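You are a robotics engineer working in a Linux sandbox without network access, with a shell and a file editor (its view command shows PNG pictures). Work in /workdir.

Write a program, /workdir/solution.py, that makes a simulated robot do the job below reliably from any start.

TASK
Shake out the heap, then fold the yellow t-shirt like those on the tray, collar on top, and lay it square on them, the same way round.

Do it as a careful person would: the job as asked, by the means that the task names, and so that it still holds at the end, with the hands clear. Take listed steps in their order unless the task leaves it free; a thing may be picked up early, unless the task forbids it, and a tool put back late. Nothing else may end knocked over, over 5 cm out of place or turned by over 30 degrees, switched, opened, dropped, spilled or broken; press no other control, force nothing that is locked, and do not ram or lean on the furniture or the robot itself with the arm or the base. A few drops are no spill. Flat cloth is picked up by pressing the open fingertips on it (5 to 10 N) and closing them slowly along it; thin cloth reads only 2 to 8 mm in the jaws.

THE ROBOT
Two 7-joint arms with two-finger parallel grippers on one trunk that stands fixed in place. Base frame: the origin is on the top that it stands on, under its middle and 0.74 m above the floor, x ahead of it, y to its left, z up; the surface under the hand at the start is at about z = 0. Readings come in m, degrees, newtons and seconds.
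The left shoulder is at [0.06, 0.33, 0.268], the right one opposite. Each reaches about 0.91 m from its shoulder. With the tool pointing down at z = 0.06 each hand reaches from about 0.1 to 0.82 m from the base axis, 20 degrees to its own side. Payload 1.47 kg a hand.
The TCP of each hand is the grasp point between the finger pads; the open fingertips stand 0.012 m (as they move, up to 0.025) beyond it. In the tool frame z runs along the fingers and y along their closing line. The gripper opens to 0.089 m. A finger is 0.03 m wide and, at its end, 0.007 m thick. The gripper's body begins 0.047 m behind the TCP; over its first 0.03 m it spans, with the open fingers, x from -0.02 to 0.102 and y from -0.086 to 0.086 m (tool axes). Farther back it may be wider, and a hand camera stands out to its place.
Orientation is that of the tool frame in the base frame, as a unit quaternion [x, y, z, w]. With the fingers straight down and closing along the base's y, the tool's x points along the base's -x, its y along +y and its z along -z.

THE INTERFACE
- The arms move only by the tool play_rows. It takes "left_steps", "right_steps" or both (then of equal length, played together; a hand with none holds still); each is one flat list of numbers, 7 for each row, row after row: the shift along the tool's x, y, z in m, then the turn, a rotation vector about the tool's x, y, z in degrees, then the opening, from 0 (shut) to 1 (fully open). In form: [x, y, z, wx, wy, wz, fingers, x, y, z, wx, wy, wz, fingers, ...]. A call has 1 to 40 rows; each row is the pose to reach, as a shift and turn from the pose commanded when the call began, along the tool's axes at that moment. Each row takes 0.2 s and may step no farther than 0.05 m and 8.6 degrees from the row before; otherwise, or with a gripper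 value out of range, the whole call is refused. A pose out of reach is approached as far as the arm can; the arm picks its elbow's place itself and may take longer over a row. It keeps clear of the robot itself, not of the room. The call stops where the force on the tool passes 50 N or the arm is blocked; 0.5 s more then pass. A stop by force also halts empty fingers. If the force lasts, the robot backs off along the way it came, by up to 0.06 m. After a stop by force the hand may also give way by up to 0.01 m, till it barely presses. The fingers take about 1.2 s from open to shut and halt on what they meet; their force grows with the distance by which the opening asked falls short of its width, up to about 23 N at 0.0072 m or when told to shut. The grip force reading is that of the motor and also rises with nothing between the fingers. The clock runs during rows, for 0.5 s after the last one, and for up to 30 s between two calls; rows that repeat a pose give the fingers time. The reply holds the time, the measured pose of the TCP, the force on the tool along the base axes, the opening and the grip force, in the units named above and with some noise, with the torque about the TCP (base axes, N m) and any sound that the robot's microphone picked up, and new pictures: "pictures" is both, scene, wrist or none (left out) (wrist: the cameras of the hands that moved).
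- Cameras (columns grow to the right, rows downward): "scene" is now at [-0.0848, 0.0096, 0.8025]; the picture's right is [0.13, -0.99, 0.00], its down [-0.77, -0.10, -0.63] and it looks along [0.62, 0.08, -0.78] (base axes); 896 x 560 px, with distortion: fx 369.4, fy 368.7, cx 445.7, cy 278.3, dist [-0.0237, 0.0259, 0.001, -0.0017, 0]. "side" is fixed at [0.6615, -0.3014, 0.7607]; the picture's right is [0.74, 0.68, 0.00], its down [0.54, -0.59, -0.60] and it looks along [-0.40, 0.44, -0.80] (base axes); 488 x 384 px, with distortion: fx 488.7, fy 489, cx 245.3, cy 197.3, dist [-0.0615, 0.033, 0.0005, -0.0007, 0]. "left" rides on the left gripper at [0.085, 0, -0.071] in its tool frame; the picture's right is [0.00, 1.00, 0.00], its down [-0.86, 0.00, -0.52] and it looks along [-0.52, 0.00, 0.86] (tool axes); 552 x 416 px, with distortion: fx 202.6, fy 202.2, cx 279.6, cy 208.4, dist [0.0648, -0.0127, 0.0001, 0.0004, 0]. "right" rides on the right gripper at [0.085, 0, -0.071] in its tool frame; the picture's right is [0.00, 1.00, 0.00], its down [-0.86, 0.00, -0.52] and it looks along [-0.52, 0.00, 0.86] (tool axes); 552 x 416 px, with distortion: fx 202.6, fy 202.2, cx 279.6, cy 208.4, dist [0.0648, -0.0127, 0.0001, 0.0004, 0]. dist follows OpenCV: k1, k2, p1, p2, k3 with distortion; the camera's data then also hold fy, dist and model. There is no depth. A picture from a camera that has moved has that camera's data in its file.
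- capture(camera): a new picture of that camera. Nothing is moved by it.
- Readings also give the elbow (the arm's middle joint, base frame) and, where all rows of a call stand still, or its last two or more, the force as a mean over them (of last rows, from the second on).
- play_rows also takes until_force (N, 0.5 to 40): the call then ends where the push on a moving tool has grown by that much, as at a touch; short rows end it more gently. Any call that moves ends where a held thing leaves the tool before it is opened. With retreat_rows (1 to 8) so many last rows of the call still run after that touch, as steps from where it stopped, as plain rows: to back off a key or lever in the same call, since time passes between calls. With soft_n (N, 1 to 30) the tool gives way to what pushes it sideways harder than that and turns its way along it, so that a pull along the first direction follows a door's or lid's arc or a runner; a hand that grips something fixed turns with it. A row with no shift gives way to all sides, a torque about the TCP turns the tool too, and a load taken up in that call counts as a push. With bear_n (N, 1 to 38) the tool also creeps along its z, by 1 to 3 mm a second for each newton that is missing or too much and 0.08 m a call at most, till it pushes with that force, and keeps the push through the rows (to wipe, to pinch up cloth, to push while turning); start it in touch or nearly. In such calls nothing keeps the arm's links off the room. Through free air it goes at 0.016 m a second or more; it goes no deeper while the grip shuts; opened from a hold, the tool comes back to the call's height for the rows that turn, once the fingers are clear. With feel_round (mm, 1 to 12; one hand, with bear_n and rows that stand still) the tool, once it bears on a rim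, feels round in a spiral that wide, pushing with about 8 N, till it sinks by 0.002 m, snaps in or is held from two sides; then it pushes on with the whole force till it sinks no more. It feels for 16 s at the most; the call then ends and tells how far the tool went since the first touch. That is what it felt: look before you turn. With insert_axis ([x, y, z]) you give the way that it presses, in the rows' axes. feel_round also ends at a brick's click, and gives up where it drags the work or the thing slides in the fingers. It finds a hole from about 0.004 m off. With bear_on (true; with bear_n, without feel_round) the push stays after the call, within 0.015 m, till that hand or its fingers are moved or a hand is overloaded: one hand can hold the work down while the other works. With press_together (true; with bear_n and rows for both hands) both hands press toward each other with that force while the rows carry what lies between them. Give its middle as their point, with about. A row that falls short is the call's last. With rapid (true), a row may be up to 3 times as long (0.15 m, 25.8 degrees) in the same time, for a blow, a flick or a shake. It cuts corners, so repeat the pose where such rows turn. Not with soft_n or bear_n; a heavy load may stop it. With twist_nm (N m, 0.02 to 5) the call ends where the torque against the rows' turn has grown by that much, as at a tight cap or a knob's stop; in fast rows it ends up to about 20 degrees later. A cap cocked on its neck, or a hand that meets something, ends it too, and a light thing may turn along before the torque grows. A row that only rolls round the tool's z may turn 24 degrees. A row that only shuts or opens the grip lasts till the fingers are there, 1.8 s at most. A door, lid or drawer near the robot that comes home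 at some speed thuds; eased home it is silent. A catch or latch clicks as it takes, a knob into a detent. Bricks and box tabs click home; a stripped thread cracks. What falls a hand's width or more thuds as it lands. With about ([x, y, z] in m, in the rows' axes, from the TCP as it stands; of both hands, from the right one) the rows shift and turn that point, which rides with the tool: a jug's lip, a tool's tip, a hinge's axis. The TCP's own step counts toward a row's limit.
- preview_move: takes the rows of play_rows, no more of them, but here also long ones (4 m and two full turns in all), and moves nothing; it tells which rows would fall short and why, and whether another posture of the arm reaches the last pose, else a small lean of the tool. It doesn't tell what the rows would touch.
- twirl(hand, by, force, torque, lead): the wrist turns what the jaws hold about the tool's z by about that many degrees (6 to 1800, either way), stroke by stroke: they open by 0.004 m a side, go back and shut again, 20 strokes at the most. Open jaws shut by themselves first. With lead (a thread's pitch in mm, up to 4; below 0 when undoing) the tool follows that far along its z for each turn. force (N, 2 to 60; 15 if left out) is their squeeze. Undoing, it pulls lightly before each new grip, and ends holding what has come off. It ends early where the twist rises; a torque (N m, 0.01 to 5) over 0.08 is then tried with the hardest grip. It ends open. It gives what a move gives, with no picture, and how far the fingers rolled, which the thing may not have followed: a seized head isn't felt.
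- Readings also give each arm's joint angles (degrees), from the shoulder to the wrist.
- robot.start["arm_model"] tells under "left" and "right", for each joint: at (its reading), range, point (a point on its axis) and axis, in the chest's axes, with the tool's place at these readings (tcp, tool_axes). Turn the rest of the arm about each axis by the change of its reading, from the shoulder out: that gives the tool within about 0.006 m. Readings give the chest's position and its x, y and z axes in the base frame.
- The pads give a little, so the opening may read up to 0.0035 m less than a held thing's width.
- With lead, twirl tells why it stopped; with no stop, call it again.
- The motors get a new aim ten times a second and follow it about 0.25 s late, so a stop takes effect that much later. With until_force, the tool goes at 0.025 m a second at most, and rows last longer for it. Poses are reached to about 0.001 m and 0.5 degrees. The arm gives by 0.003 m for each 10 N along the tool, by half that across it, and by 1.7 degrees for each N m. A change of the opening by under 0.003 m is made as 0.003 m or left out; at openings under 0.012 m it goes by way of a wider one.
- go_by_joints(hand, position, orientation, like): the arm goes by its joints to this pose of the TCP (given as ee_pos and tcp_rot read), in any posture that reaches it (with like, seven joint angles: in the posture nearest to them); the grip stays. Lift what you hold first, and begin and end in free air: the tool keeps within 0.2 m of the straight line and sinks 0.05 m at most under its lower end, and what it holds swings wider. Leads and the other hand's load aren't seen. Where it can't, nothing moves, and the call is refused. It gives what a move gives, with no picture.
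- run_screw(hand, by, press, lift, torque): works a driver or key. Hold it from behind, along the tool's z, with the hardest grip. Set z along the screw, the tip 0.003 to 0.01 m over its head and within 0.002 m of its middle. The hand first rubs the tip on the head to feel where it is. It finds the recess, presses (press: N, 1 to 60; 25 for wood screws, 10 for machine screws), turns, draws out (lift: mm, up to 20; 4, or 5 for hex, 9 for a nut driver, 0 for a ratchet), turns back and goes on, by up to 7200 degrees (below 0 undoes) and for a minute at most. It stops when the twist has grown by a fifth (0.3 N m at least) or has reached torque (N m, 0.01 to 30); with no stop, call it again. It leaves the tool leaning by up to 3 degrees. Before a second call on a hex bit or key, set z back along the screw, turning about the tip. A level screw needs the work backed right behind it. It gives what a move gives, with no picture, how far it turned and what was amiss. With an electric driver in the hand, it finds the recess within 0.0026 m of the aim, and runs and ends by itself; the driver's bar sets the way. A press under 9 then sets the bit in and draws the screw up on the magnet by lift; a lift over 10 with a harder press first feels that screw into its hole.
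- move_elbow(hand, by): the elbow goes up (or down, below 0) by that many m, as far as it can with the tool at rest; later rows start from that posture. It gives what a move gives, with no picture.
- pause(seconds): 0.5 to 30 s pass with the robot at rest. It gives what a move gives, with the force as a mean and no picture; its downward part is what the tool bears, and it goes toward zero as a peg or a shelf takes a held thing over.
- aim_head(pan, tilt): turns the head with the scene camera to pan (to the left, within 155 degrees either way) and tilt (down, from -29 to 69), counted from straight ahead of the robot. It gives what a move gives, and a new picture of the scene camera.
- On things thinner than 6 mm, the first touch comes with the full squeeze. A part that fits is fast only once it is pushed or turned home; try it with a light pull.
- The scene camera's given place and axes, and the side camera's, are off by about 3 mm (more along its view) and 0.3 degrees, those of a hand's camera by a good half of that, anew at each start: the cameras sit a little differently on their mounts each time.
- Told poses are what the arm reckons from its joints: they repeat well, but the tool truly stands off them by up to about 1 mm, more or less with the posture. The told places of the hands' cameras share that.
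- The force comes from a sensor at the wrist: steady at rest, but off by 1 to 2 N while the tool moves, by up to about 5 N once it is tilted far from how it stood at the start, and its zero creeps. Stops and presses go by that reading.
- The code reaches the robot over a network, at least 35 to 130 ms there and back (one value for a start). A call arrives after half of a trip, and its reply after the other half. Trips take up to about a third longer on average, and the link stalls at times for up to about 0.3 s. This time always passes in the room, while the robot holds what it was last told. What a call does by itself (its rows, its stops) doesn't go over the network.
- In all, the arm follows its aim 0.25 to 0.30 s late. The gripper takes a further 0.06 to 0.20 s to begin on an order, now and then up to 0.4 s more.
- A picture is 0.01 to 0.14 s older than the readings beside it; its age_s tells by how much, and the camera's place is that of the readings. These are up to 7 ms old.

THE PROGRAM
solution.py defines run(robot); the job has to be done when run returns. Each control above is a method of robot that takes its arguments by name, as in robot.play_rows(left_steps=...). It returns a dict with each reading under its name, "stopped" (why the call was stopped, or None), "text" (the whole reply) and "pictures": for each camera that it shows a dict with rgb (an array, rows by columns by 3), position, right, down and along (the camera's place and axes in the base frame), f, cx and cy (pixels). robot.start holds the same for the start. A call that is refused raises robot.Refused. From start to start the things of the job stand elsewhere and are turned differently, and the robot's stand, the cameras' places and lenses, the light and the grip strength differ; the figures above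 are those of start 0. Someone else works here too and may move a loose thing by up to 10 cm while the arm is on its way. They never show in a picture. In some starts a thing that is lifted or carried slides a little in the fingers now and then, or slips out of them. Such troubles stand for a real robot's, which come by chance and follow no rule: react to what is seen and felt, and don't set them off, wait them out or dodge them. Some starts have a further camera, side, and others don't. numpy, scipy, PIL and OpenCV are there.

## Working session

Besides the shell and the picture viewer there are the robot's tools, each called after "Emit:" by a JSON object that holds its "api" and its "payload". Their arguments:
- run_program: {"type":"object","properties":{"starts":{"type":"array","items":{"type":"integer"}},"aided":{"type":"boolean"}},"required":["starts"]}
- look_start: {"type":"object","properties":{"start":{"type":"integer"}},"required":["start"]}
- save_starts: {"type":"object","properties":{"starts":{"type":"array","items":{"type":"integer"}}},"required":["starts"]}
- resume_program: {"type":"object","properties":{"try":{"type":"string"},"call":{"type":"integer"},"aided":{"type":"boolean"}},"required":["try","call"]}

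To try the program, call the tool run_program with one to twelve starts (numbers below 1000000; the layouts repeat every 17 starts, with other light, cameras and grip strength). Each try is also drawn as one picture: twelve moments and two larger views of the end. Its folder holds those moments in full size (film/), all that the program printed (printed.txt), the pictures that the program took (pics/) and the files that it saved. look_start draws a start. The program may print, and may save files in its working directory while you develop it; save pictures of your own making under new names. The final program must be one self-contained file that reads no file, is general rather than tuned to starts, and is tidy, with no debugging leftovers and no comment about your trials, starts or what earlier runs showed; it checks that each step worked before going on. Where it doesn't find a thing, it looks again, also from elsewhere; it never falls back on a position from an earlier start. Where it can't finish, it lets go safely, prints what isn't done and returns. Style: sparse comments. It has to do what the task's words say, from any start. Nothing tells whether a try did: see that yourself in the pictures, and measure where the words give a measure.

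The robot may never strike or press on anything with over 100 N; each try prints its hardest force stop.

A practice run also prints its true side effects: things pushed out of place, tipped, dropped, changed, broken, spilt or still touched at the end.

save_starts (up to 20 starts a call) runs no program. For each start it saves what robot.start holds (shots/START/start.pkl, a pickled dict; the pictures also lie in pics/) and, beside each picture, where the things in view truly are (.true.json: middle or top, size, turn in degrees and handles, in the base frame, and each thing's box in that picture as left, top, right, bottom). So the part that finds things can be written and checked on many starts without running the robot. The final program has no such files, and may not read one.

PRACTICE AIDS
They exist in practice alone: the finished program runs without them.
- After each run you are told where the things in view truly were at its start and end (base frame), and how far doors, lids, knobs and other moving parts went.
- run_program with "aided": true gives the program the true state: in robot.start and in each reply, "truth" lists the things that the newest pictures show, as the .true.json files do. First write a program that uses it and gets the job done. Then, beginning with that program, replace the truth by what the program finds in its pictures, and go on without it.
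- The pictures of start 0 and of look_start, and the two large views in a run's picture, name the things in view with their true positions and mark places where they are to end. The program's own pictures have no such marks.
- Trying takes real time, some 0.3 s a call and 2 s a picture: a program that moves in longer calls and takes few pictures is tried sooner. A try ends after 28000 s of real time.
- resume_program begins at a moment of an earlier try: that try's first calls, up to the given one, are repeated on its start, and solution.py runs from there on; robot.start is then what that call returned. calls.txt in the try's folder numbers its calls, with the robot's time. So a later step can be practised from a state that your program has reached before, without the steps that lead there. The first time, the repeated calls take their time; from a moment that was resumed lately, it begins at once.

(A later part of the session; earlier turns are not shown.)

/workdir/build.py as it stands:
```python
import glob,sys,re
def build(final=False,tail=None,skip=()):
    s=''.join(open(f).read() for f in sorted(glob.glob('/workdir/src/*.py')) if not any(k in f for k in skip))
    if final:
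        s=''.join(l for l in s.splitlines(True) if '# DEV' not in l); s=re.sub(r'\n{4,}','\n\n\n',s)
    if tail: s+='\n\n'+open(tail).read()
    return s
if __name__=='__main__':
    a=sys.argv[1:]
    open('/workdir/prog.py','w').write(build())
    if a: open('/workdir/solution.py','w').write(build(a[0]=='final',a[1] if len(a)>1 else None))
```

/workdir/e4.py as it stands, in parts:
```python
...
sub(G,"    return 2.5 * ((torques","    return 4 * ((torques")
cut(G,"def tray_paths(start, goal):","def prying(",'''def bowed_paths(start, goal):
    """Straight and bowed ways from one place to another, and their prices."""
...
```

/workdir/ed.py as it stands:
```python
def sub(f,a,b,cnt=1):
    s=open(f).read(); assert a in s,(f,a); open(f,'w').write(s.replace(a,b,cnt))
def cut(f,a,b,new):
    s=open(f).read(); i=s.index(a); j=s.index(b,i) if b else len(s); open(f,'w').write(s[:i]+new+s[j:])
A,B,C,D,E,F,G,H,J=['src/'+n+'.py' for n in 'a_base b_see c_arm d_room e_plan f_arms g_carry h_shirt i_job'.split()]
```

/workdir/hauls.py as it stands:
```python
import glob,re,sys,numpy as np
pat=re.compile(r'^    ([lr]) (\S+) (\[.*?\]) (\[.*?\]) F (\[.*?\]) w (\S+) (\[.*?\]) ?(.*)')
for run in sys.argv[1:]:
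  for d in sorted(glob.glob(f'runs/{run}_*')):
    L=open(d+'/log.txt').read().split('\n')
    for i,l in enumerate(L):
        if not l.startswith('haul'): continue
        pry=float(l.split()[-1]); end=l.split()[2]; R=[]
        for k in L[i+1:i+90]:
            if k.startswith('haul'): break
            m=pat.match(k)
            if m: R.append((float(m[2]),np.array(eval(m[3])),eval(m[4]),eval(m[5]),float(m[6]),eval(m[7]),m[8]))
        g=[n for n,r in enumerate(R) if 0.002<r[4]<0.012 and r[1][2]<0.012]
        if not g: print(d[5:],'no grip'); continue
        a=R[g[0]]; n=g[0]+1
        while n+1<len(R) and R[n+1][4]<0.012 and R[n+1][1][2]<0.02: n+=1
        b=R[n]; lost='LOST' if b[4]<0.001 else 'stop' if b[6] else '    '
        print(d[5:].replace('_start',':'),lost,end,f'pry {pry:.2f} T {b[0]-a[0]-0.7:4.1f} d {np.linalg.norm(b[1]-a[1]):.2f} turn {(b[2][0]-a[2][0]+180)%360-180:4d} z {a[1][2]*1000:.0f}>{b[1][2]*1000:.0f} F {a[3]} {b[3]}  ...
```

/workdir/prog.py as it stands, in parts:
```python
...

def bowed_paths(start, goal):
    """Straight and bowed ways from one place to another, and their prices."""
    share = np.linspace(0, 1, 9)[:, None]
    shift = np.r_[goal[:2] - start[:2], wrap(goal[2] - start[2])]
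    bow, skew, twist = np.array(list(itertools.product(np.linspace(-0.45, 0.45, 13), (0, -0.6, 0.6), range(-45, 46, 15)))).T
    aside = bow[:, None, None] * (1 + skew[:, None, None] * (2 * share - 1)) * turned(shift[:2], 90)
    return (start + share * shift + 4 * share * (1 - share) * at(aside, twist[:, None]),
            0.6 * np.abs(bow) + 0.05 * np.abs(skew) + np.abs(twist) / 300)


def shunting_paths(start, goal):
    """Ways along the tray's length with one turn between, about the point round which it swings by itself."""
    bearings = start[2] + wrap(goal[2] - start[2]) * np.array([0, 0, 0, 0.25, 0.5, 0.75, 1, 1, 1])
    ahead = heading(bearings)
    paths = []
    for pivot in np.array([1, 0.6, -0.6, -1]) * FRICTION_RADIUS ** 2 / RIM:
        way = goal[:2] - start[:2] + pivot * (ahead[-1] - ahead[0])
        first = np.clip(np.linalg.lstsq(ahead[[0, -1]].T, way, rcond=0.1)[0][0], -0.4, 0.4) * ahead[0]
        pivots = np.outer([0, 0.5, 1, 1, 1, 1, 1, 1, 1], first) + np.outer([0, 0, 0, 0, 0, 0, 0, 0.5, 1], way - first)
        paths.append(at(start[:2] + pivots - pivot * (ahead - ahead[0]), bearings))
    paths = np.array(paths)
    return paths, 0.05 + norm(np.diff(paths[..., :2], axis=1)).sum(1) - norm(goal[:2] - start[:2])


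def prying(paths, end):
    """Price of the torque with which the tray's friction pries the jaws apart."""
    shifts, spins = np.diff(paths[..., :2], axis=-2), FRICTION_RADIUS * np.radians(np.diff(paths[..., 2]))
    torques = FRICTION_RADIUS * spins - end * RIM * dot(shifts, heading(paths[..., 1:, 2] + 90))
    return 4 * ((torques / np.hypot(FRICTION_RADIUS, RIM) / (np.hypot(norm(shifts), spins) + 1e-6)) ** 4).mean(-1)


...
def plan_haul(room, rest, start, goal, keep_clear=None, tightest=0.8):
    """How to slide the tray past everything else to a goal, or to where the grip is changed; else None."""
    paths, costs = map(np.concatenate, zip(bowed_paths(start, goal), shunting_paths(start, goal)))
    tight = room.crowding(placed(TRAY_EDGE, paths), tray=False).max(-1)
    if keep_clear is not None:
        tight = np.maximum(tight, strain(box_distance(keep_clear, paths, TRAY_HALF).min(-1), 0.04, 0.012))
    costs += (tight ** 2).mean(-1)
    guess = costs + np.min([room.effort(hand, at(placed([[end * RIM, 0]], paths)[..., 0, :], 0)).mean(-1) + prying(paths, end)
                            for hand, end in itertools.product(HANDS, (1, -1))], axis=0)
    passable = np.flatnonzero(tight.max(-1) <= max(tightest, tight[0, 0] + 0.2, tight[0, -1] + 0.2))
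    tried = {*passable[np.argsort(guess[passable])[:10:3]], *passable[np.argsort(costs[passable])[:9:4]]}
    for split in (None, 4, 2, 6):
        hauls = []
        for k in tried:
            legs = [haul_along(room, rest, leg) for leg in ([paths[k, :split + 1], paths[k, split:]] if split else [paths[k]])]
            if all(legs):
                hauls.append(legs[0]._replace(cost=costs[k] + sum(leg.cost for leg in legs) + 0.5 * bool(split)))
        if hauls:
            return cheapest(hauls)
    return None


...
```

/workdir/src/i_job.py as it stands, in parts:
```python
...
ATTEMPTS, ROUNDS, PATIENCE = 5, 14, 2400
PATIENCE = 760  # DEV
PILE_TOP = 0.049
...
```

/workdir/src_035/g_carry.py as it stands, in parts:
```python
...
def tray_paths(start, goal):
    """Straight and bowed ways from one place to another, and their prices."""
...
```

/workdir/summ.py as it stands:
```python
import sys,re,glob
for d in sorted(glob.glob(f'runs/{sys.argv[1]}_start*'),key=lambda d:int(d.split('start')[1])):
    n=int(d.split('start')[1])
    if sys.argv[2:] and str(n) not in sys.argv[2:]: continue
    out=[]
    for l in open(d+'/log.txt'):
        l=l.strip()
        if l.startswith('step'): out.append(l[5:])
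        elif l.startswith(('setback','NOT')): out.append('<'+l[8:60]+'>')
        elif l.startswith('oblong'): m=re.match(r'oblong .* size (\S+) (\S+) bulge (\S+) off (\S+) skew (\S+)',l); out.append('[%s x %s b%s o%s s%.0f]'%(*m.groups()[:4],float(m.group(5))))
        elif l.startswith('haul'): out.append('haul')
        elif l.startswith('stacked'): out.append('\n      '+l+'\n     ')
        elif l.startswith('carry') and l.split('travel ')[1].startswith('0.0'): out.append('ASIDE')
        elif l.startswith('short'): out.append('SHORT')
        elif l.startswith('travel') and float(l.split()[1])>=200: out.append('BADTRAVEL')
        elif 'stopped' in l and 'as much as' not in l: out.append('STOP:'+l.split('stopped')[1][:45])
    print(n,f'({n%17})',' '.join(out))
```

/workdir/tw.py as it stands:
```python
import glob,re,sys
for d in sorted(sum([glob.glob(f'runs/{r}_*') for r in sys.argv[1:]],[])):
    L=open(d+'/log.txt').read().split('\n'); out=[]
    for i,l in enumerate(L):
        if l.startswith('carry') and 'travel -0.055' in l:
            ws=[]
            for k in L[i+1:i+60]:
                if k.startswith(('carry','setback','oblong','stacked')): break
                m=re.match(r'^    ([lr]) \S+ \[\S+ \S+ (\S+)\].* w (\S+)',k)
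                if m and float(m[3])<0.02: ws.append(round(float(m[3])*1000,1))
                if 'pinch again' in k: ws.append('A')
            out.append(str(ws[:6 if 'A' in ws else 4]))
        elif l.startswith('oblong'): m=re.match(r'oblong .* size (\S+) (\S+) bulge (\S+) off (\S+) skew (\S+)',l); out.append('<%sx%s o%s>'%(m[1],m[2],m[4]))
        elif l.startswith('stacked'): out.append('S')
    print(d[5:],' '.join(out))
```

```bash
cd /workdir && cat > e7.py <<'EOF'
from ed import *
cut(G,"def shunting_paths(","def prying(","")
sub(G,"def bowed_paths(","def tray_paths(")
sub(G,"map(np.concatenate, zip(bowed_paths(start, goal), shunting_paths(start, goal)))","tray_paths(start, goal)")
sub(G,"[:10:3]]","[:9:3]]")
EOF
python3 e7.py; python3 build.py; (W=0.005 OMP_NUM_THREADS=1 OPENBLAS_NUM_THREADS=1 python3 t_mock.py "range(0,17,2)" > m1.txt 2>&1 & W=0.005 OMP_NUM_THREADS=1 OPENBLAS_NUM_THREADS=1 python3 t_mock.py "range(1,17,2)" > m2.txt 2>&1; wait); cat m1.txt m2.txt | cut -c1-220
```

```text
0 tray [ 0.49 -0.51 47.  ] r:0.50/0.3 r:0.60/0.6 rl:0.36/1.4 lr:0.35f/3.8 lr:0.39f/2.1 rl:0.14/0.3 lr:0.06/-0.3 lr:0.06/1.9 | r+1:0.06 r+1:0.01 sim 282 cpu 21
2 tray [ 0.36 -0.42 31.71] r:0.50/0.2 r:0.60/0.5 rl:0.36/1.2 rl:0.39f/1.4 rl:0.14/0.7 rl:0.06/0.9 rl:0.06/1.8 | r+1:1.47 r+1:1.56 r+1:0.76 sim 281 cpu 17
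4 tray [ 0.  -0.6  0. ] r:0.50/0.2 l:0.60/0.4 lr:0.36/2.7 lr:0.36/3.3 rl:0.39f/2.5 rl:0.39f/2.2 rl:0.14/1.6 rl:0.06/1.0 rl:0.06/1.8 | r+1:0.70 r+1:0.73 sim 358 cpu 43
6 tray [ 0.35 -0.41 33.5 ] r:0.50/0.2 r:0.60/0.4 rl:0.36/1.0 lr:0.39/2.1 lr:0.14/0.7 lr:0.06/-0.3 lr:0.06/1.5 | r+1:1.45 r+1:0.06 r+1:0.20 sim 272 cpu 17
8 tray [ 0.  -0.6  0. ] l:0.50/0.3 l:0.60/0.8 rl:0.24/8.9 lr:0.24/9.4 rl:0.35/4.1 lr:0.14/2.6 rl:0.06/6.7 rl:0.06/2.8 | r+1:0.83 r+1:0.92 sim 380 cpu 62
10 tray [ 0.34 -0.4  34.5 ] r:0.50/0.3 r:0.60/0.3 rl:0.36/1.2 lr:0.39f/1.3 lr:0.14/0.7 lr:0.06/-0.1 lr:0.06/1.6 | r+1:1.47 r+1:0.05 r+1:0.04 sim 274 cpu 16
12 tray [ 0.42 -0.48 50.  ] r:0.50/0.2 r:0.60/0.5 rl:0.36/1.6 rl:0.36/2.2 rl:0.39/2.6 rl:0.14/0.8 rl:0.06/1.1 rl:0.06/1.7 | r-1:0.34 r+1:1.73 r+1:1.98 sim 299 cpu 27
14 tray [ 0.43 -0.53 60.  ] r:0.50/0.3 r:0.60/0.5 rl:0.36/1.9 lr:0.35f/3.1 lr:0.14/0.9 lr:0.06/-0.3 lr:0.06/1.4 | r+1:0.01 r+1:0.01 sim 242 cpu 18
16 tray [ 0.  -0.6  0. ] l:0.50/0.3 r:0.60/0.7 rl:0.24/9.2 rl:0.24/9.8 lr:0.31/6.4 lr:0.14/2.4 lr:0.06/6.4 lr:0.06/2.9 | r-1:0.02 r-1:0.02 sim 369 cpu 61
1 tray [ 0.14 -0.54  2.  ] r:0.50/0.1 l:0.60/0.4 rl:0.36/0.7 lr:0.36/1.4 lr:0.35/2.2 lr:0.14/0.3 lr:0.06/-1.1 lr:0.06/1.1 | r+1:0.03 r+1:0.00 sim 275 cpu 17
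3 tray [ 0.38 -0.43 37.5 ] r:0.50/0.2 r:0.60/0.4 rl:0.36/0.8 rl:0.39f/1.1 rl:0.14/0.6 rl:0.06/1.0 rl:0.06/1.7 | r+1:0.53 r+1:1.34 r+1:1.60 sim 276 cpu 15
5 tray [  0.1   -0.61 -22.  ] l:0.50/0.2 r:0.60/0.3 rl:0.24/6.2 rl:0.24/7.3 rl:0.39f/3.5 rl:0.35f/3.6 rl:0.14/3.0 rl:0.06/4.0 rl:0.06/3.1 | r+1:0.78 r+1:0.80 sim 362 cpu 55
7 tray [ 0.42 -0.48 50.  ] r:0.50/0.3 r:0.60/0.5 rl:0.36/0.8 lr:0.39f/0.9 lr:0.14/0.5 lr:0.06/-0.5 lr:0.06/1.6 | r+1:0.49 r+1:0.05 r+1:0.01 sim 260 cpu 14
9 tray [ 0.42 -0.48 50.  ] r:0.50/0.2 r:0.60/0.5 rl:0.36/1.3 lr:0.39f/1.6 lr:0.14/0.8 lr:0.06/-0.3 lr:0.06/1.4 | r-1:0.28 r+1:0.04 r+1:0.01 sim 265 cpu 16
11 tray [ 0.42 -0.48 50.  ] r:0.50/0.2 r:0.60/0.4 rl:0.36/1.1 rl:0.36/1.5 rl:0.39f/1.1 rl:0.14/0.6 rl:0.06/1.0 rl:0.06/1.5 | r+1:0.49 r+1:2.09 r+1:2.20 sim 297 cpu 17
13 tray [ 0.39 -0.52 46.  ] r:0.50/0.2 r:0.60/0.5 rl:0.36/1.2 lr:0.39f/1.9 lr:0.14/0.6 lr:0.06/-0.4 lr:0.06/1.6 | r+1:0.02 r+1:0.01 sim 247 cpu 14
15 tray [ 0.41 -0.47 66.5 ] r:0.50/0.2 r:0.60/0.2 rl:0.36/0.9 lr:0.36/1.7 rl:0.39/2.1 rl:0.14/0.6 rl:0.06/0.9 rl:0.06/1.6 | r+1:0.60 r+1:1.78 r+1:1.24 sim 303 cpu 19
```

```bash
cd /workdir && sed -i 's/^PATIENCE = 760  # DEV/PATIENCE = 800  # DEV/' src/i_job.py && python3 build.py dev && rm -rf src_036 && cp -r src src_036 && python3 -m pyflakes solution.py 2>&1 | head
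```

```text
python3.13: No module named pyflakes
```

Emit:
{"api": "run_program", "payload": {"starts": [340,341,342,343,344,345,346,347,348,350,353,356], "aided": true}}

```text
start 340: the program ran to its end; ended at 678 s after 268 calls; force stops 0; side effects: none; picture: runs/036_start340/film.png
truly, at the start (base frame, m): yellow t-shirt middle [0.56, 0.013, 0.038], its own corners (two of the hem, then the upper outer ends) [[0.63, 0.061, 0.002], [0.575, -0.01, 0.002], [0.48, 0.076, 0.001], [0.653, -0.003, 0.001]], the middle of its top edge [0.454, -0.002, 0.001], 17% lying open; tea towel middle [0.695, -0.011, 0.635], its own corners [[0.85, -0.156, 0.483], [0.561, 0.144, 0.475], [0.543, 0.128, 0.481], [0.822, -0.162, 0.47]], 6% lying open
truly, at the end (base frame, m): yellow t-shirt middle [0.48, -0.509, 0.062], its own corners (two of the hem, then the upper outer ends) [[0.533, -0.466, 0.051], [0.57, -0.454, 0.051], [0.484, -0.464, 0.063], [0.478, -0.494, 0.057]], the middle of its top edge [0.567, -0.413, 0.039], 29% lying open; folded yellow t-shirt middle [0.487, -0.514, 0.039], turned -44.0 degrees; folded yellow t-shirt middle [0.49, -0.504, 0.018], turned -47.0 degrees; cream parts tray middle [0.488, -0.507, 0.006], turned -46.0 degrees

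start 341: the program ran to its end; ended at 488 s after 200 calls; force stops 0; side effects: none; picture: runs/036_start341/film.png
truly, at the start (base frame, m): yellow t-shirt middle [0.571, -0.274, 0.038], its own corners (two of the hem, then the upper outer ends) [[0.651, -0.303, 0.002], [0.561, -0.299, 0.002], [0.576, -0.172, 0.001], [0.611, -0.359, 0.001]], the middle of its top edge [0.497, -0.195, 0.001], 17% lying open; folded yellow t-shirt middle [0.136, -0.548, 0.039], turned -87.0 degrees; folded yellow t-shirt middle [0.147, -0.541, 0.018], turned -89.0 degrees; cream parts tray middle [0.142, -0.545, 0.006], turned -88.0 degrees; tea towel middle [0.684, -0.399, 0.635], its own corners [[0.69, -0.611, 0.483], [0.699, -0.195, 0.475], [0.674, -0.193, 0.481], [0.667, -0.595, 0.47]], 6% lying open
truly, at the end (base frame, m): yellow t-shirt middle [0.131, -0.561, 0.063], its own corners (two of the hem, then the upper outer ends) [[0.244, -0.516, 0.051], [0.228, -0.578, 0.051], [0.124, -0.569, 0.05], [0.173, -0.59, 0.067]], the middle of its top edge [0.257, -0.555, 0.052], 27% lying open; folded yellow t-shirt middle [0.139, -0.552, 0.039], turned -86.0 degrees; folded yellow t-shirt middle [0.151, -0.545, 0.018], turned -88.0 degrees; cream parts tray middle [0.144, -0.549, 0.006], turned -87.0 degrees

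start 342: the program ran to its end; ended at 490 s after 200 calls; force stops 0; side effects: none; picture: runs/036_start342/film.png
truly, at the start (base frame, m): yellow t-shirt middle [0.532, -0.021, 0.038], its own corners (two of the hem, then the upper outer ends) [[0.581, 0.048, 0.002], [0.554, -0.038, 0.002], [0.436, 0.011, 0.001], [0.625, -0.005, 0.001]], the middle of its top edge [0.437, -0.071, 0.001], 17% lying open; folded yellow t-shirt middle [0.352, -0.426, 0.039], turned -57.0 degrees; folded yellow t-shirt middle [0.36, -0.421, 0.018], turned -60.0 degrees; cream parts tray middle [0.355, -0.421, 0.006], turned -58.0 degrees
truly, at the end (base frame, m): yellow t-shirt middle [0.356, -0.428, 0.063], its own corners (two of the hem, then the upper outer ends) [[0.435, -0.369, 0.051], [0.476, -0.403, 0.056], [0.346, -0.393, 0.072], [0.395, -0.416, 0.05]], the middle of its top edge [0.444, -0.364, 0.062], 27% lying open; folded yellow t-shirt middle [0.358, -0.424, 0.039], turned -55.0 degrees; folded yellow t-shirt middle [0.368, -0.42, 0.018], turned -58.0 degrees; cream parts tray middle [0.361, -0.419, 0.006], turned -56.0 degrees

start 343: the program ran to its end; ended at 522 s after 221 calls; force stops 0; side effects: none; picture: runs/036_start343/film.png
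truly, at the start (base frame, m): yellow t-shirt middle [0.492, 0.102, 0.038], its own corners (two of the hem, then the upper outer ends) [[0.555, 0.162, 0.002], [0.508, 0.08, 0.002], [0.407, 0.158, 0.001], [0.586, 0.093, 0.001]], the middle of its top edge [0.387, 0.078, 0.001], 17% lying open; folded yellow t-shirt middle [0.378, -0.43, 0.039], turned -51.0 degrees; folded yellow t-shirt middle [0.386, -0.426, 0.018], turned -54.0 degrees; cream parts tray middle [0.381, -0.425, 0.006], turned -52.0 degrees
truly, at the end (base frame, m): yellow t-shirt middle [0.379, -0.433, 0.06], its own corners (two of the hem, then the upper outer ends) [[0.435, -0.309, 0.052], [0.478, -0.407, 0.053], [0.371, -0.423, 0.05], [0.415, -0.432, 0.054]], the middle of its top edge [0.475, -0.345, 0.056], 31% lying open; folded yellow t-shirt middle [0.379, -0.427, 0.039], turned -50.0 degrees; folded yellow t-shirt middle [0.386, -0.422, 0.018], turned -53.0 degrees; cream parts tray middle [0.381, -0.421, 0.006], turned -52.0 degrees

start 344: the program ran to its end; ended at 479 s after 179 calls; force stops 0; side effects: none; picture: runs/036_start344/film.png
truly, at the start (base frame, m): yellow t-shirt middle [0.481, -0.291, 0.038], its own corners (two of the hem, then the upper outer ends) [[0.563, -0.313, 0.002], [0.473, -0.317, 0.002], [0.479, -0.19, 0.001], [0.528, -0.373, 0.001]], the middle of its top edge [0.402, -0.219, 0.001], 17% lying open; tea towel middle [0.584, -0.399, 0.635], its own corners [[0.59, -0.611, 0.483], [0.599, -0.195, 0.475], [0.574, -0.193, 0.481], [0.567, -0.595, 0.47]], 6% lying open
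truly, at the end (base frame, m): yellow t-shirt middle [0.0, -0.56, 0.064], its own corners (two of the hem, then the upper outer ends) [[0.101, -0.571, 0.059], [0.083, -0.599, 0.051], [0.026, -0.541, 0.071], [0.007, -0.552, 0.057]], the middle of its top edge [0.124, -0.534, 0.064], 26% lying open; folded yellow t-shirt middle [0.002, -0.559, 0.039], turned -86.0 degrees; folded yellow t-shirt middle [0.014, -0.552, 0.018], turned -88.0 degrees; cream parts tray middle [0.008, -0.556, 0.006], turned -87.0 degrees

start 345: the program ran to its end; ended at 453 s after 160 calls; force stops 0; side effects: none; picture: runs/036_start345/film.png
truly, at the start (base frame, m): yellow t-shirt middle [0.36, -0.205, 0.038], its own corners (two of the hem, then the upper outer ends) [[0.444, -0.213, 0.002], [0.356, -0.232, 0.002], [0.34, -0.105, 0.001], [0.419, -0.278, 0.001]], the middle of its top edge [0.269, -0.146, 0.001], 17% lying open; tea towel middle [0.534, -0.349, 0.635], its own corners [[0.54, -0.561, 0.483], [0.549, -0.145, 0.475], [0.524, -0.143, 0.481], [0.517, -0.545, 0.47]], 6% lying open; folded yellow t-shirt middle [0.097, -0.607, 0.039], turned -112.0 degrees; folded yellow t-shirt middle [0.107, -0.603, 0.018], turned -115.0 degrees; cream parts tray middle [0.103, -0.606, 0.006], turned -113.0 degrees
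truly, at the end (base frame, m): yellow t-shirt middle [0.093, -0.592, 0.061], its own corners (two of the hem, then the upper outer ends) [[0.188, -0.618, 0.054], [0.172, -0.687, 0.051], [0.144, -0.609, 0.061], [0.05, -0.569, 0.05]], the middle of its top edge [0.214, -0.63, 0.05], 30% lying open; folded yellow t-shirt middle [0.099, -0.604, 0.039], turned -113.0 degrees; folded yellow t-shirt middle [0.109, -0.6, 0.018], turned -115.0 degrees; cream parts tray middle [0.105, -0.604, 0.006], turned -114.0 degrees; tea towel middle [0.534, -0.349, 0.635], its own corners [[0.54, -0.561, 0.483], [0.549, -0.145, 0.475], [0.524, -0.143, 0.481], [0.517, -0.545, 0.47]], 6% lying open

start 346: the program ran to its end; ended at 435 s after 174 calls; force stops 0; side effects: none; picture: runs/036_start346/film.png
truly, at the start (base frame, m): yellow t-shirt middle [0.536, -0.026, 0.038], its own corners (two of the hem, then the upper outer ends) [[0.617, 0.007, 0.002], [0.544, -0.052, 0.002], [0.473, 0.054, 0.001], [0.622, -0.064, 0.001]], the middle of its top edge [0.428, -0.015, 0.001], 17% lying open; folded yellow t-shirt middle [0.346, -0.415, 0.039], turned -55.0 degrees; folded yellow t-shirt middle [0.356, -0.411, 0.018], turned -58.0 degrees; cream parts tray middle [0.349, -0.41, 0.006], turned -56.0 degrees
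truly, at the end (base frame, m): yellow t-shirt middle [0.354, -0.417, 0.064], its own corners (two of the hem, then the upper outer ends) [[0.412, -0.39, 0.051], [0.484, -0.396, 0.051], [0.453, -0.457, 0.076], [0.352, -0.406, 0.05]], the middle of its top edge [0.44, -0.327, 0.057], 27% lying open; folded yellow t-shirt middle [0.349, -0.413, 0.039], turned -53.0 degrees; folded yellow t-shirt middle [0.359, -0.409, 0.018], turned -56.0 degrees; cream parts tray middle [0.352, -0.407, 0.006], turned -54.0 degrees

start 347: the program ran to its end; ended at 651 s after 247 calls; force stops 0; side effects: none; picture: runs/036_start347/film.png
truly, at the start (base frame, m): yellow t-shirt middle [0.551, -0.001, 0.038], its own corners (two of the hem, then the upper outer ends) [[0.614, 0.056, 0.002], [0.568, -0.022, 0.002], [0.465, 0.054, 0.001], [0.645, -0.007, 0.001]], the middle of its top edge [0.446, -0.027, 0.001], 17% lying open
truly, at the end (base frame, m): yellow t-shirt middle [0.474, -0.552, 0.06], its own corners (two of the hem, then the upper outer ends) [[0.55, -0.469, 0.051], [0.566, -0.523, 0.051], [0.486, -0.541, 0.056], [0.513, -0.555, 0.064]], the middle of its top edge [0.584, -0.493, 0.05], 30% lying open; folded yellow t-shirt middle [0.478, -0.544, 0.039], turned -61.0 degrees; folded yellow t-shirt middle [0.485, -0.538, 0.018], turned -63.0 degrees; cream parts tray middle [0.481, -0.54, 0.006], turned -62.0 degrees

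start 348: the program ran to its end; ended at 823 s after 265 calls; force stops 0; side effects: none; picture: runs/036_start348/film.png
truly, at the start (base frame, m): yellow t-shirt middle [0.394, -0.218, 0.038], its own corners (two of the hem, then the upper outer ends) [[0.476, -0.241, 0.002], [0.386, -0.244, 0.002], [0.393, -0.116, 0.001], [0.44, -0.301, 0.001]], the middle of its top edge [0.316, -0.145, 0.001], 17% lying open; tea towel middle [0.484, -0.399, 0.635], its own corners [[0.49, -0.611, 0.483], [0.498, -0.195, 0.475], [0.474, -0.193, 0.481], [0.467, -0.595, 0.47]], 6% lying open
truly, at the end (base frame, m): yellow t-shirt middle [0.326, -0.018, 0.007], its own corners (two of the hem, then the upper outer ends) [[0.191, 0.222, 0.003], [0.483, 0.215, 0.012], [0.391, -0.13, 0.001], [0.097, -0.111, 0.008]], the middle of its top edge [0.334, -0.236, 0.006], 76% lying open; tea towel middle [0.484, -0.399, 0.635], its own corners [[0.49, -0.611, 0.483], [0.498, -0.195, 0.475], [0.474, -0.193, 0.481], [0.467, -0.595, 0.47]], 6% lying open
Not done: the shirt is still not folded after a long time

start 350: the program ran to its end; ended at 509 s after 222 calls; force stops 0; side effects: none; picture: runs/036_start350/film.png
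truly, at the start (base frame, m): yellow t-shirt middle [0.397, 0.15, 0.038], its own corners (two of the hem, then the upper outer ends) [[0.449, 0.218, 0.002], [0.419, 0.133, 0.002], [0.302, 0.185, 0.001], [0.491, 0.163, 0.001]], the middle of its top edge [0.301, 0.103, 0.001], 17% lying open; folded yellow t-shirt middle [0.332, -0.402, 0.039], turned -54.0 degrees; tea towel middle [0.625, 0.06, 0.635], its own corners [[0.779, -0.086, 0.483], [0.49, 0.215, 0.475], [0.472, 0.199, 0.481], [0.751, -0.091, 0.47]], 6% lying open; folded yellow t-shirt middle [0.342, -0.399, 0.018], turned -57.0 degrees; cream parts tray middle [0.335, -0.397, 0.006], turned -56.0 degrees
truly, at the end (base frame, m): yellow t-shirt middle [0.331, -0.407, 0.062], its own corners (two of the hem, then the upper outer ends) [[0.399, -0.344, 0.054], [0.406, -0.364, 0.051], [0.324, -0.388, 0.05], [0.374, -0.421, 0.068]], the middle of its top edge [0.437, -0.336, 0.048], 28% lying open; folded yellow t-shirt middle [0.338, -0.406, 0.039], turned -53.0 degrees; folded yellow t-shirt middle [0.348, -0.402, 0.018], turned -56.0 degrees; cream parts tray middle [0.341, -0.401, 0.006], turned -54.0 degrees

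start 353: the program ran to its end; ended at 427 s after 174 calls; force stops 0; side effects: none; picture: runs/036_start353/film.png
truly, at the start (base frame, m): yellow t-shirt middle [0.474, -0.042, 0.038], its own corners (two of the hem, then the upper outer ends) [[0.52, 0.03, 0.002], [0.496, -0.057, 0.002], [0.376, -0.013, 0.001], [0.566, -0.022, 0.001]], the middle of its top edge [0.38, -0.095, 0.001], 17% lying open
truly, at the end (base frame, m): yellow t-shirt middle [0.375, -0.536, 0.064], its own corners (two of the hem, then the upper outer ends) [[0.419, -0.45, 0.059], [0.43, -0.476, 0.051], [0.382, -0.502, 0.05], [0.406, -0.558, 0.072]], the middle of its top edge [0.463, -0.434, 0.046], 28% lying open; folded yellow t-shirt middle [0.384, -0.532, 0.039], turned -42.0 degrees; folded yellow t-shirt middle [0.386, -0.521, 0.018], turned -45.0 degrees; cream parts tray middle [0.391, -0.52, 0.006], turned -43.0 degrees

start 356: the program ran to its end; ended at 568 s after 200 calls; force stops 0; side effects: none; picture: runs/036_start356/film.png
truly, at the start (base frame, m): yellow t-shirt middle [0.338, -0.163, 0.038], its own corners (two of the hem, then the upper outer ends) [[0.421, -0.175, 0.002], [0.329, -0.189, 0.002], [0.338, -0.061, 0.001], [0.383, -0.246, 0.001]], the middle of its top edge [0.26, -0.089, 0.001], 17% lying open; tea towel middle [0.484, -0.399, 0.635], its own corners [[0.49, -0.611, 0.483], [0.499, -0.195, 0.475], [0.474, -0.193, 0.481], [0.467, -0.595, 0.47]], 6% lying open
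truly, at the end (base frame, m): yellow t-shirt middle [-0.073, -0.572, 0.061], its own corners (two of the hem, then the upper outer ends) [[0.038, -0.512, 0.054], [0.029, -0.571, 0.051], [-0.079, -0.549, 0.05], [-0.059, -0.577, 0.07]], the middle of its top edge [0.041, -0.546, 0.061], 29% lying open; tea towel middle [0.484, -0.399, 0.635], its own corners [[0.49, -0.611, 0.483], [0.499, -0.195, 0.475], [0.474, -0.193, 0.481], [0.467, -0.595, 0.47]], 6% lying open
```

```bash
cd /workdir && python3 summ.py 036 | cut -c1-600; python3 tw.py 036; python3 hauls.py 036 | grep -c LOST; python3 top.py 036 340 341 342 343 344 345 346 347 350 353 356
```

```text
340 (0) heap tip ends side waist [0.259 x 0.384 b0.026 o0.016 s5] [0.265 x 0.217 b0.004 o-0.003 s0] <the shirt is not folded to the size of the others> tip tip ends side waist [0.247 x 0.392 b0.043 o-0.028 s-3] [0.256 x 0.205 b0.009 o-0.001 s2] haul [0.254 x 0.204 b0.01 o-0.004 s2] 
      stacked reach [0.021, -0.007] along -0.011 across 0.002 turn 2.302 flags 1.1065416 crease 0.039
      
      stacked reach [0.005, -0.003] along 0.009 across 0.003 turn 2.085 flags 1.0851258 crease 0.016
      haul 
      stacked reach [0.008, -0.003] along 0.008 across 0.003 turn 2.109 flags 1.0968938 crease 0.017
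     
341 (1) heap tip ends ends tip ends side waist [0.237 x 0.373 b0.046 o0.038 s2] [0.239 x 0.223 b0.021 o-0.006 s-1] haul [0.241 x 0.222 b0.021 o-0.005 s-1] 
      stacked reach [0.006, -0.0] along -0.002 across -0.001 turn -1.389 flags 0.9650929 crease 0.015
      haul 
      stacked reach [0.002, 0.001] along -0.001 across -0.002 turn -1.36 flags 0.8738651 crease 0.022
     
342 (2) haul heap tip ends tip ends ends side waist [0.241 x 0.402 b0.031 o0.005 s4] [0.241 x 0.209 b0.002 o-0.002 s5] haul [0.243 x 0.21 b0.004 o-0.002 s6] 
      stacked reach [-0.004, 0.007] along -0.002 across -0.003 turn -3.052 flags 0.96891546 crease 0.017
      haul 
      stacked reach [-0.005, 0.006] along -0.002 across -0.005 turn -2.089 flags 0.88898134 crease 0.053
     
343 (3) haul heap tip ends side side waist [0.243 x 0.357 b0.017 o0.018 s-3] [0.253 x 0.207 b0.007 o-0.002 s-4] haul STOP: in row 21 (right hand): the held thing left  SHORT haul STOP: in row 15 (right hand): the held thing left  haul SHORT <the left hand did not get where it should> SHORT BADTRAVEL SHORT BADTRAVEL SHORT haul [0.253 x 0.208 b0.007 o-0.002 s-4] 
      stacked reach [0.006, 0.013] along 0.004 across 0.002 turn 2.962 flags 0.9787249 crease 0.02
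      haul STOP: in row 11 (right hand): the held thing left  SHORT haul 
      stacked reach [0.003, 0.012] along 0.001 across 0.004 turn 2.924 flags 0.97695094 crease 0.022
     
344 (4) heap tip ends side side waist [0.236 x 0.345 b0.017 o-0.01 s-2] [0.247 x 0.195 b0.013 o-0.014 s-2] haul [0.249 x 0.193 b0.013 o-0.015 s-1] 
      stacked reach [0.007, -0.002] along 0.005 across 0.005 turn -0.701 flags 1.1016871 crease 0.035
      haul 
      stacked reach [0.005, -0.004] along 0.004 across 0.007 turn -1.211 flags 1.085022 crease 0.022
     
345 (5) heap tip ends BADTRAVEL side waist [0.239 x 0.361 b0.027 o-0.027 s-1] [0.243 x 0.225 b0.017 o0.005 s-4] haul [0.242 x 0.224 b0.016 o0.005 s-4] 
      stacked reach [0.003, 0.009] along -0.003 across 0.005 turn 5.677 flags 1.0991718 crease 0.047
      haul 
      stacked reach [0.003, 0.015] along -0.003 across 0.001 turn 4.924 flags 1.1153531 crease 0.036
     
346 (6) haul heap tip ends side waist [0.242 x 0.388 b0.038 o0.025 s1] [0.24 x 0.189 b0.016 o-0.015 s1] haul [0.241 x 0.189 b0.016 o-0.017 s1] 
      stacked reach [0.015, 0.002] along -0.005 across 0.018 turn 9.717 flags 1.0253539 crease 0.054
      
      stacked reach [0.006, 0.004] along 0.009 across 0.004 turn 3.086 flags 0.94566417 crease 0.055
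      haul 
      stacked reach [0.006, 0.004] along 0.005 across 0.001 turn 1.554 flags 1.0079074 crease 0.023
     
347 (7) heap tip ends ends tip ends tip ends ends side waist [0.241 x 0.396 b0.036 o0.019 s3] [0.242 x 0.216 b0.007 o-0.004 s1] haul [0.242 x 0.215 b0.007 o-0.004 s0] 
      stacked reach [0.001, 0.012] along 0.0 across -0.003 turn -2.311 flags 1.1037756 crease 0.03
      haul 
      stacked reach [0.001, 0.008] along 0.001 across -0.001 turn -2.285 flags 1.1221919 crease 0.06
     
348 (8) heap tip ends side side side waist [0.239 x 0.325 b0.011 o-0.004 s3] [0.238 x 0.245 b0.038 o0.002 s5] haul BADTRAVEL [0.238 x 0.242 b0.036 o0.003 s3] <the shirt is not folded to the size of the others> ASIDE haul heap tip ends side < the shirt is still not folded after a long time>
350 (10) haul heap tip ends side waist [0.248 x 0.39 b0.035 o0.021 s7] [0.243 x 0.208 b0.007 o0.007 s6] haul STOP: in row 16 (right hand): the held thing left  SHORT haul STOP: in row 9 (right hand): the held thing left t SHORT haul BADTRAVEL STOP: in row 9 (right hand): the held thing left t haul haul [0.244 x 0.21 b0.01 o0.006 s7] 
      stacked reach [-0.001, -0.0] along 0.003 across 0.004 turn -4.856 flags 1.0893459 crease 0.094
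      haul STOP: in row 8 (right hand): the held thing left t SHORT haul STOP: in row 7 (right hand): the held thing left t SHORT haul STOP: in row 8 (right hand): the held thing left t SHORT haul 
      stacked reach [0.0, -0.003] along 0.002 across 0.001 turn -3.423 flags 1.0804613 crease 0.024
     
353 (13) heap tip ends side waist [0.249 x 0.397 b0.033 o0.015 s1] [0.251 x 0.225 b0.012 o-0.002 s-0] haul haul [0.25 x 0.225 b0.011 o-0.001 s-1] 
      stacked reach [0.003, -0.004] along 0.0 across 0.005 turn -0.772 flags 1.0003083 crease 0.081
      haul STOP: in row 10 (right hand): the held thing left  SHORT haul 
      stacked reach [0.007, -0.001] along -0.002 across -0.001 turn 0.738 flags 0.99594575 crease 0.023
     
356 (16) heap tip ends ends side waist [0.239 x 0.386 b0.034 o0.014 s-2] [0.233 x 0.219 b0.005 o-0.002 s0] haul [0.234 x 0.22 b0.006 o-0.003 s2] 
      stacked reach [0.009, 0.005] along -0.012 across -0.001 turn -4.424 flags 1.0996385 crease 0.066
      haul 
      stacked reach [0.009, 0.005] along -0.015 across -0.001 turn -4.356 flags 1.1015948 crease 0.026
     
036_start340 <0.259x0.384 o0.016> [7.7, 6.5, 6.7, 6.0] <0.265x0.217 o-0.003> <0.247x0.392 o-0.028> [6.7, 6.7, 6.5, 6.5] <0.256x0.205 o-0.001> <0.254x0.204 o-0.004> [3.6, 6.5, 'A', 17.5, 17.5, 6.5] S [6.0, 6.0, 5.5, 4.3] S S
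036_start341 <0.237x0.373 o0.038> [6.8, 6.5, 6.8, 6.5] <0.239x0.223 o-0.006> <0.241x0.222 o-0.005> [7.7, 6.8, 6.8, 4.0] S S
036_start342 <0.241x0.402 o0.005> [7.1, 6.5, 6.8, 6.5] <0.241x0.209 o-0.002> <0.243x0.21 o-0.002> [7.7, 6.0, 6.8, 6.0] S S
036_start343 <0.243x0.357 o0.018> [6.7, 7.1, 6.3, 6.7] <0.253x0.207 o-0.002> <0.253x0.208 o-0.002> [6.3, 8.0, 6.3, 7.1] S S
036_start344 <0.236x0.345 o-0.01> [7.3, 7.5, 6.8, 7.5] <0.247x0.195 o-0.014> <0.249x0.193 o-0.015> [4.7, 5.2, 4.4, 4.7] S S
036_start345 <0.239x0.361 o-0.027> [7.3, 6.5, 7.3, 5.9] <0.243x0.225 o0.005> <0.242x0.224 o0.005> [7.3, 6.7, 6.7, 6.7] S S
036_start346 <0.242x0.388 o0.025> [6.7, 8.0, 6.4, 7.7] <0.24x0.189 o-0.015> <0.241x0.189 o-0.017> [4.5, 6.1, 4.0, 4.0] S [7.2, 8.3, 6.1, 7.7] S S
036_start347 <0.241x0.396 o0.019> [8.2, 6.8, 7.1, 6.5] <0.242x0.216 o-0.004> <0.242x0.215 o-0.004> [7.1, 7.1, 6.8, 6.8] S S
036_start348 <0.239x0.325 o-0.004> [6.7, 5.9, 6.3, 5.2] <0.238x0.245 o0.002> <0.238x0.242 o0.003>
036_start350 <0.248x0.39 o0.021> [7.4, 6.6, 7.0, 6.2] <0.243x0.208 o0.007> <0.244x0.21 o0.006> [7.4, 5.9, 6.6, 4.3] S S
036_start353 <0.249x0.397 o0.015> [6.8, 7.1, 6.5, 6.8] <0.251x0.225 o-0.002> <0.25x0.225 o-0.001> [3.7, 5.6, 'A', 17.7, 17.7, 4.7] S S
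036_start356 <0.239x0.386 o0.014> [8.1, 6.7, 7.8, 6.7] <0.233x0.219 o-0.002> <0.234x0.22 o-0.003> [6.7, 8.5, 5.9, 7.8] S S
10
```

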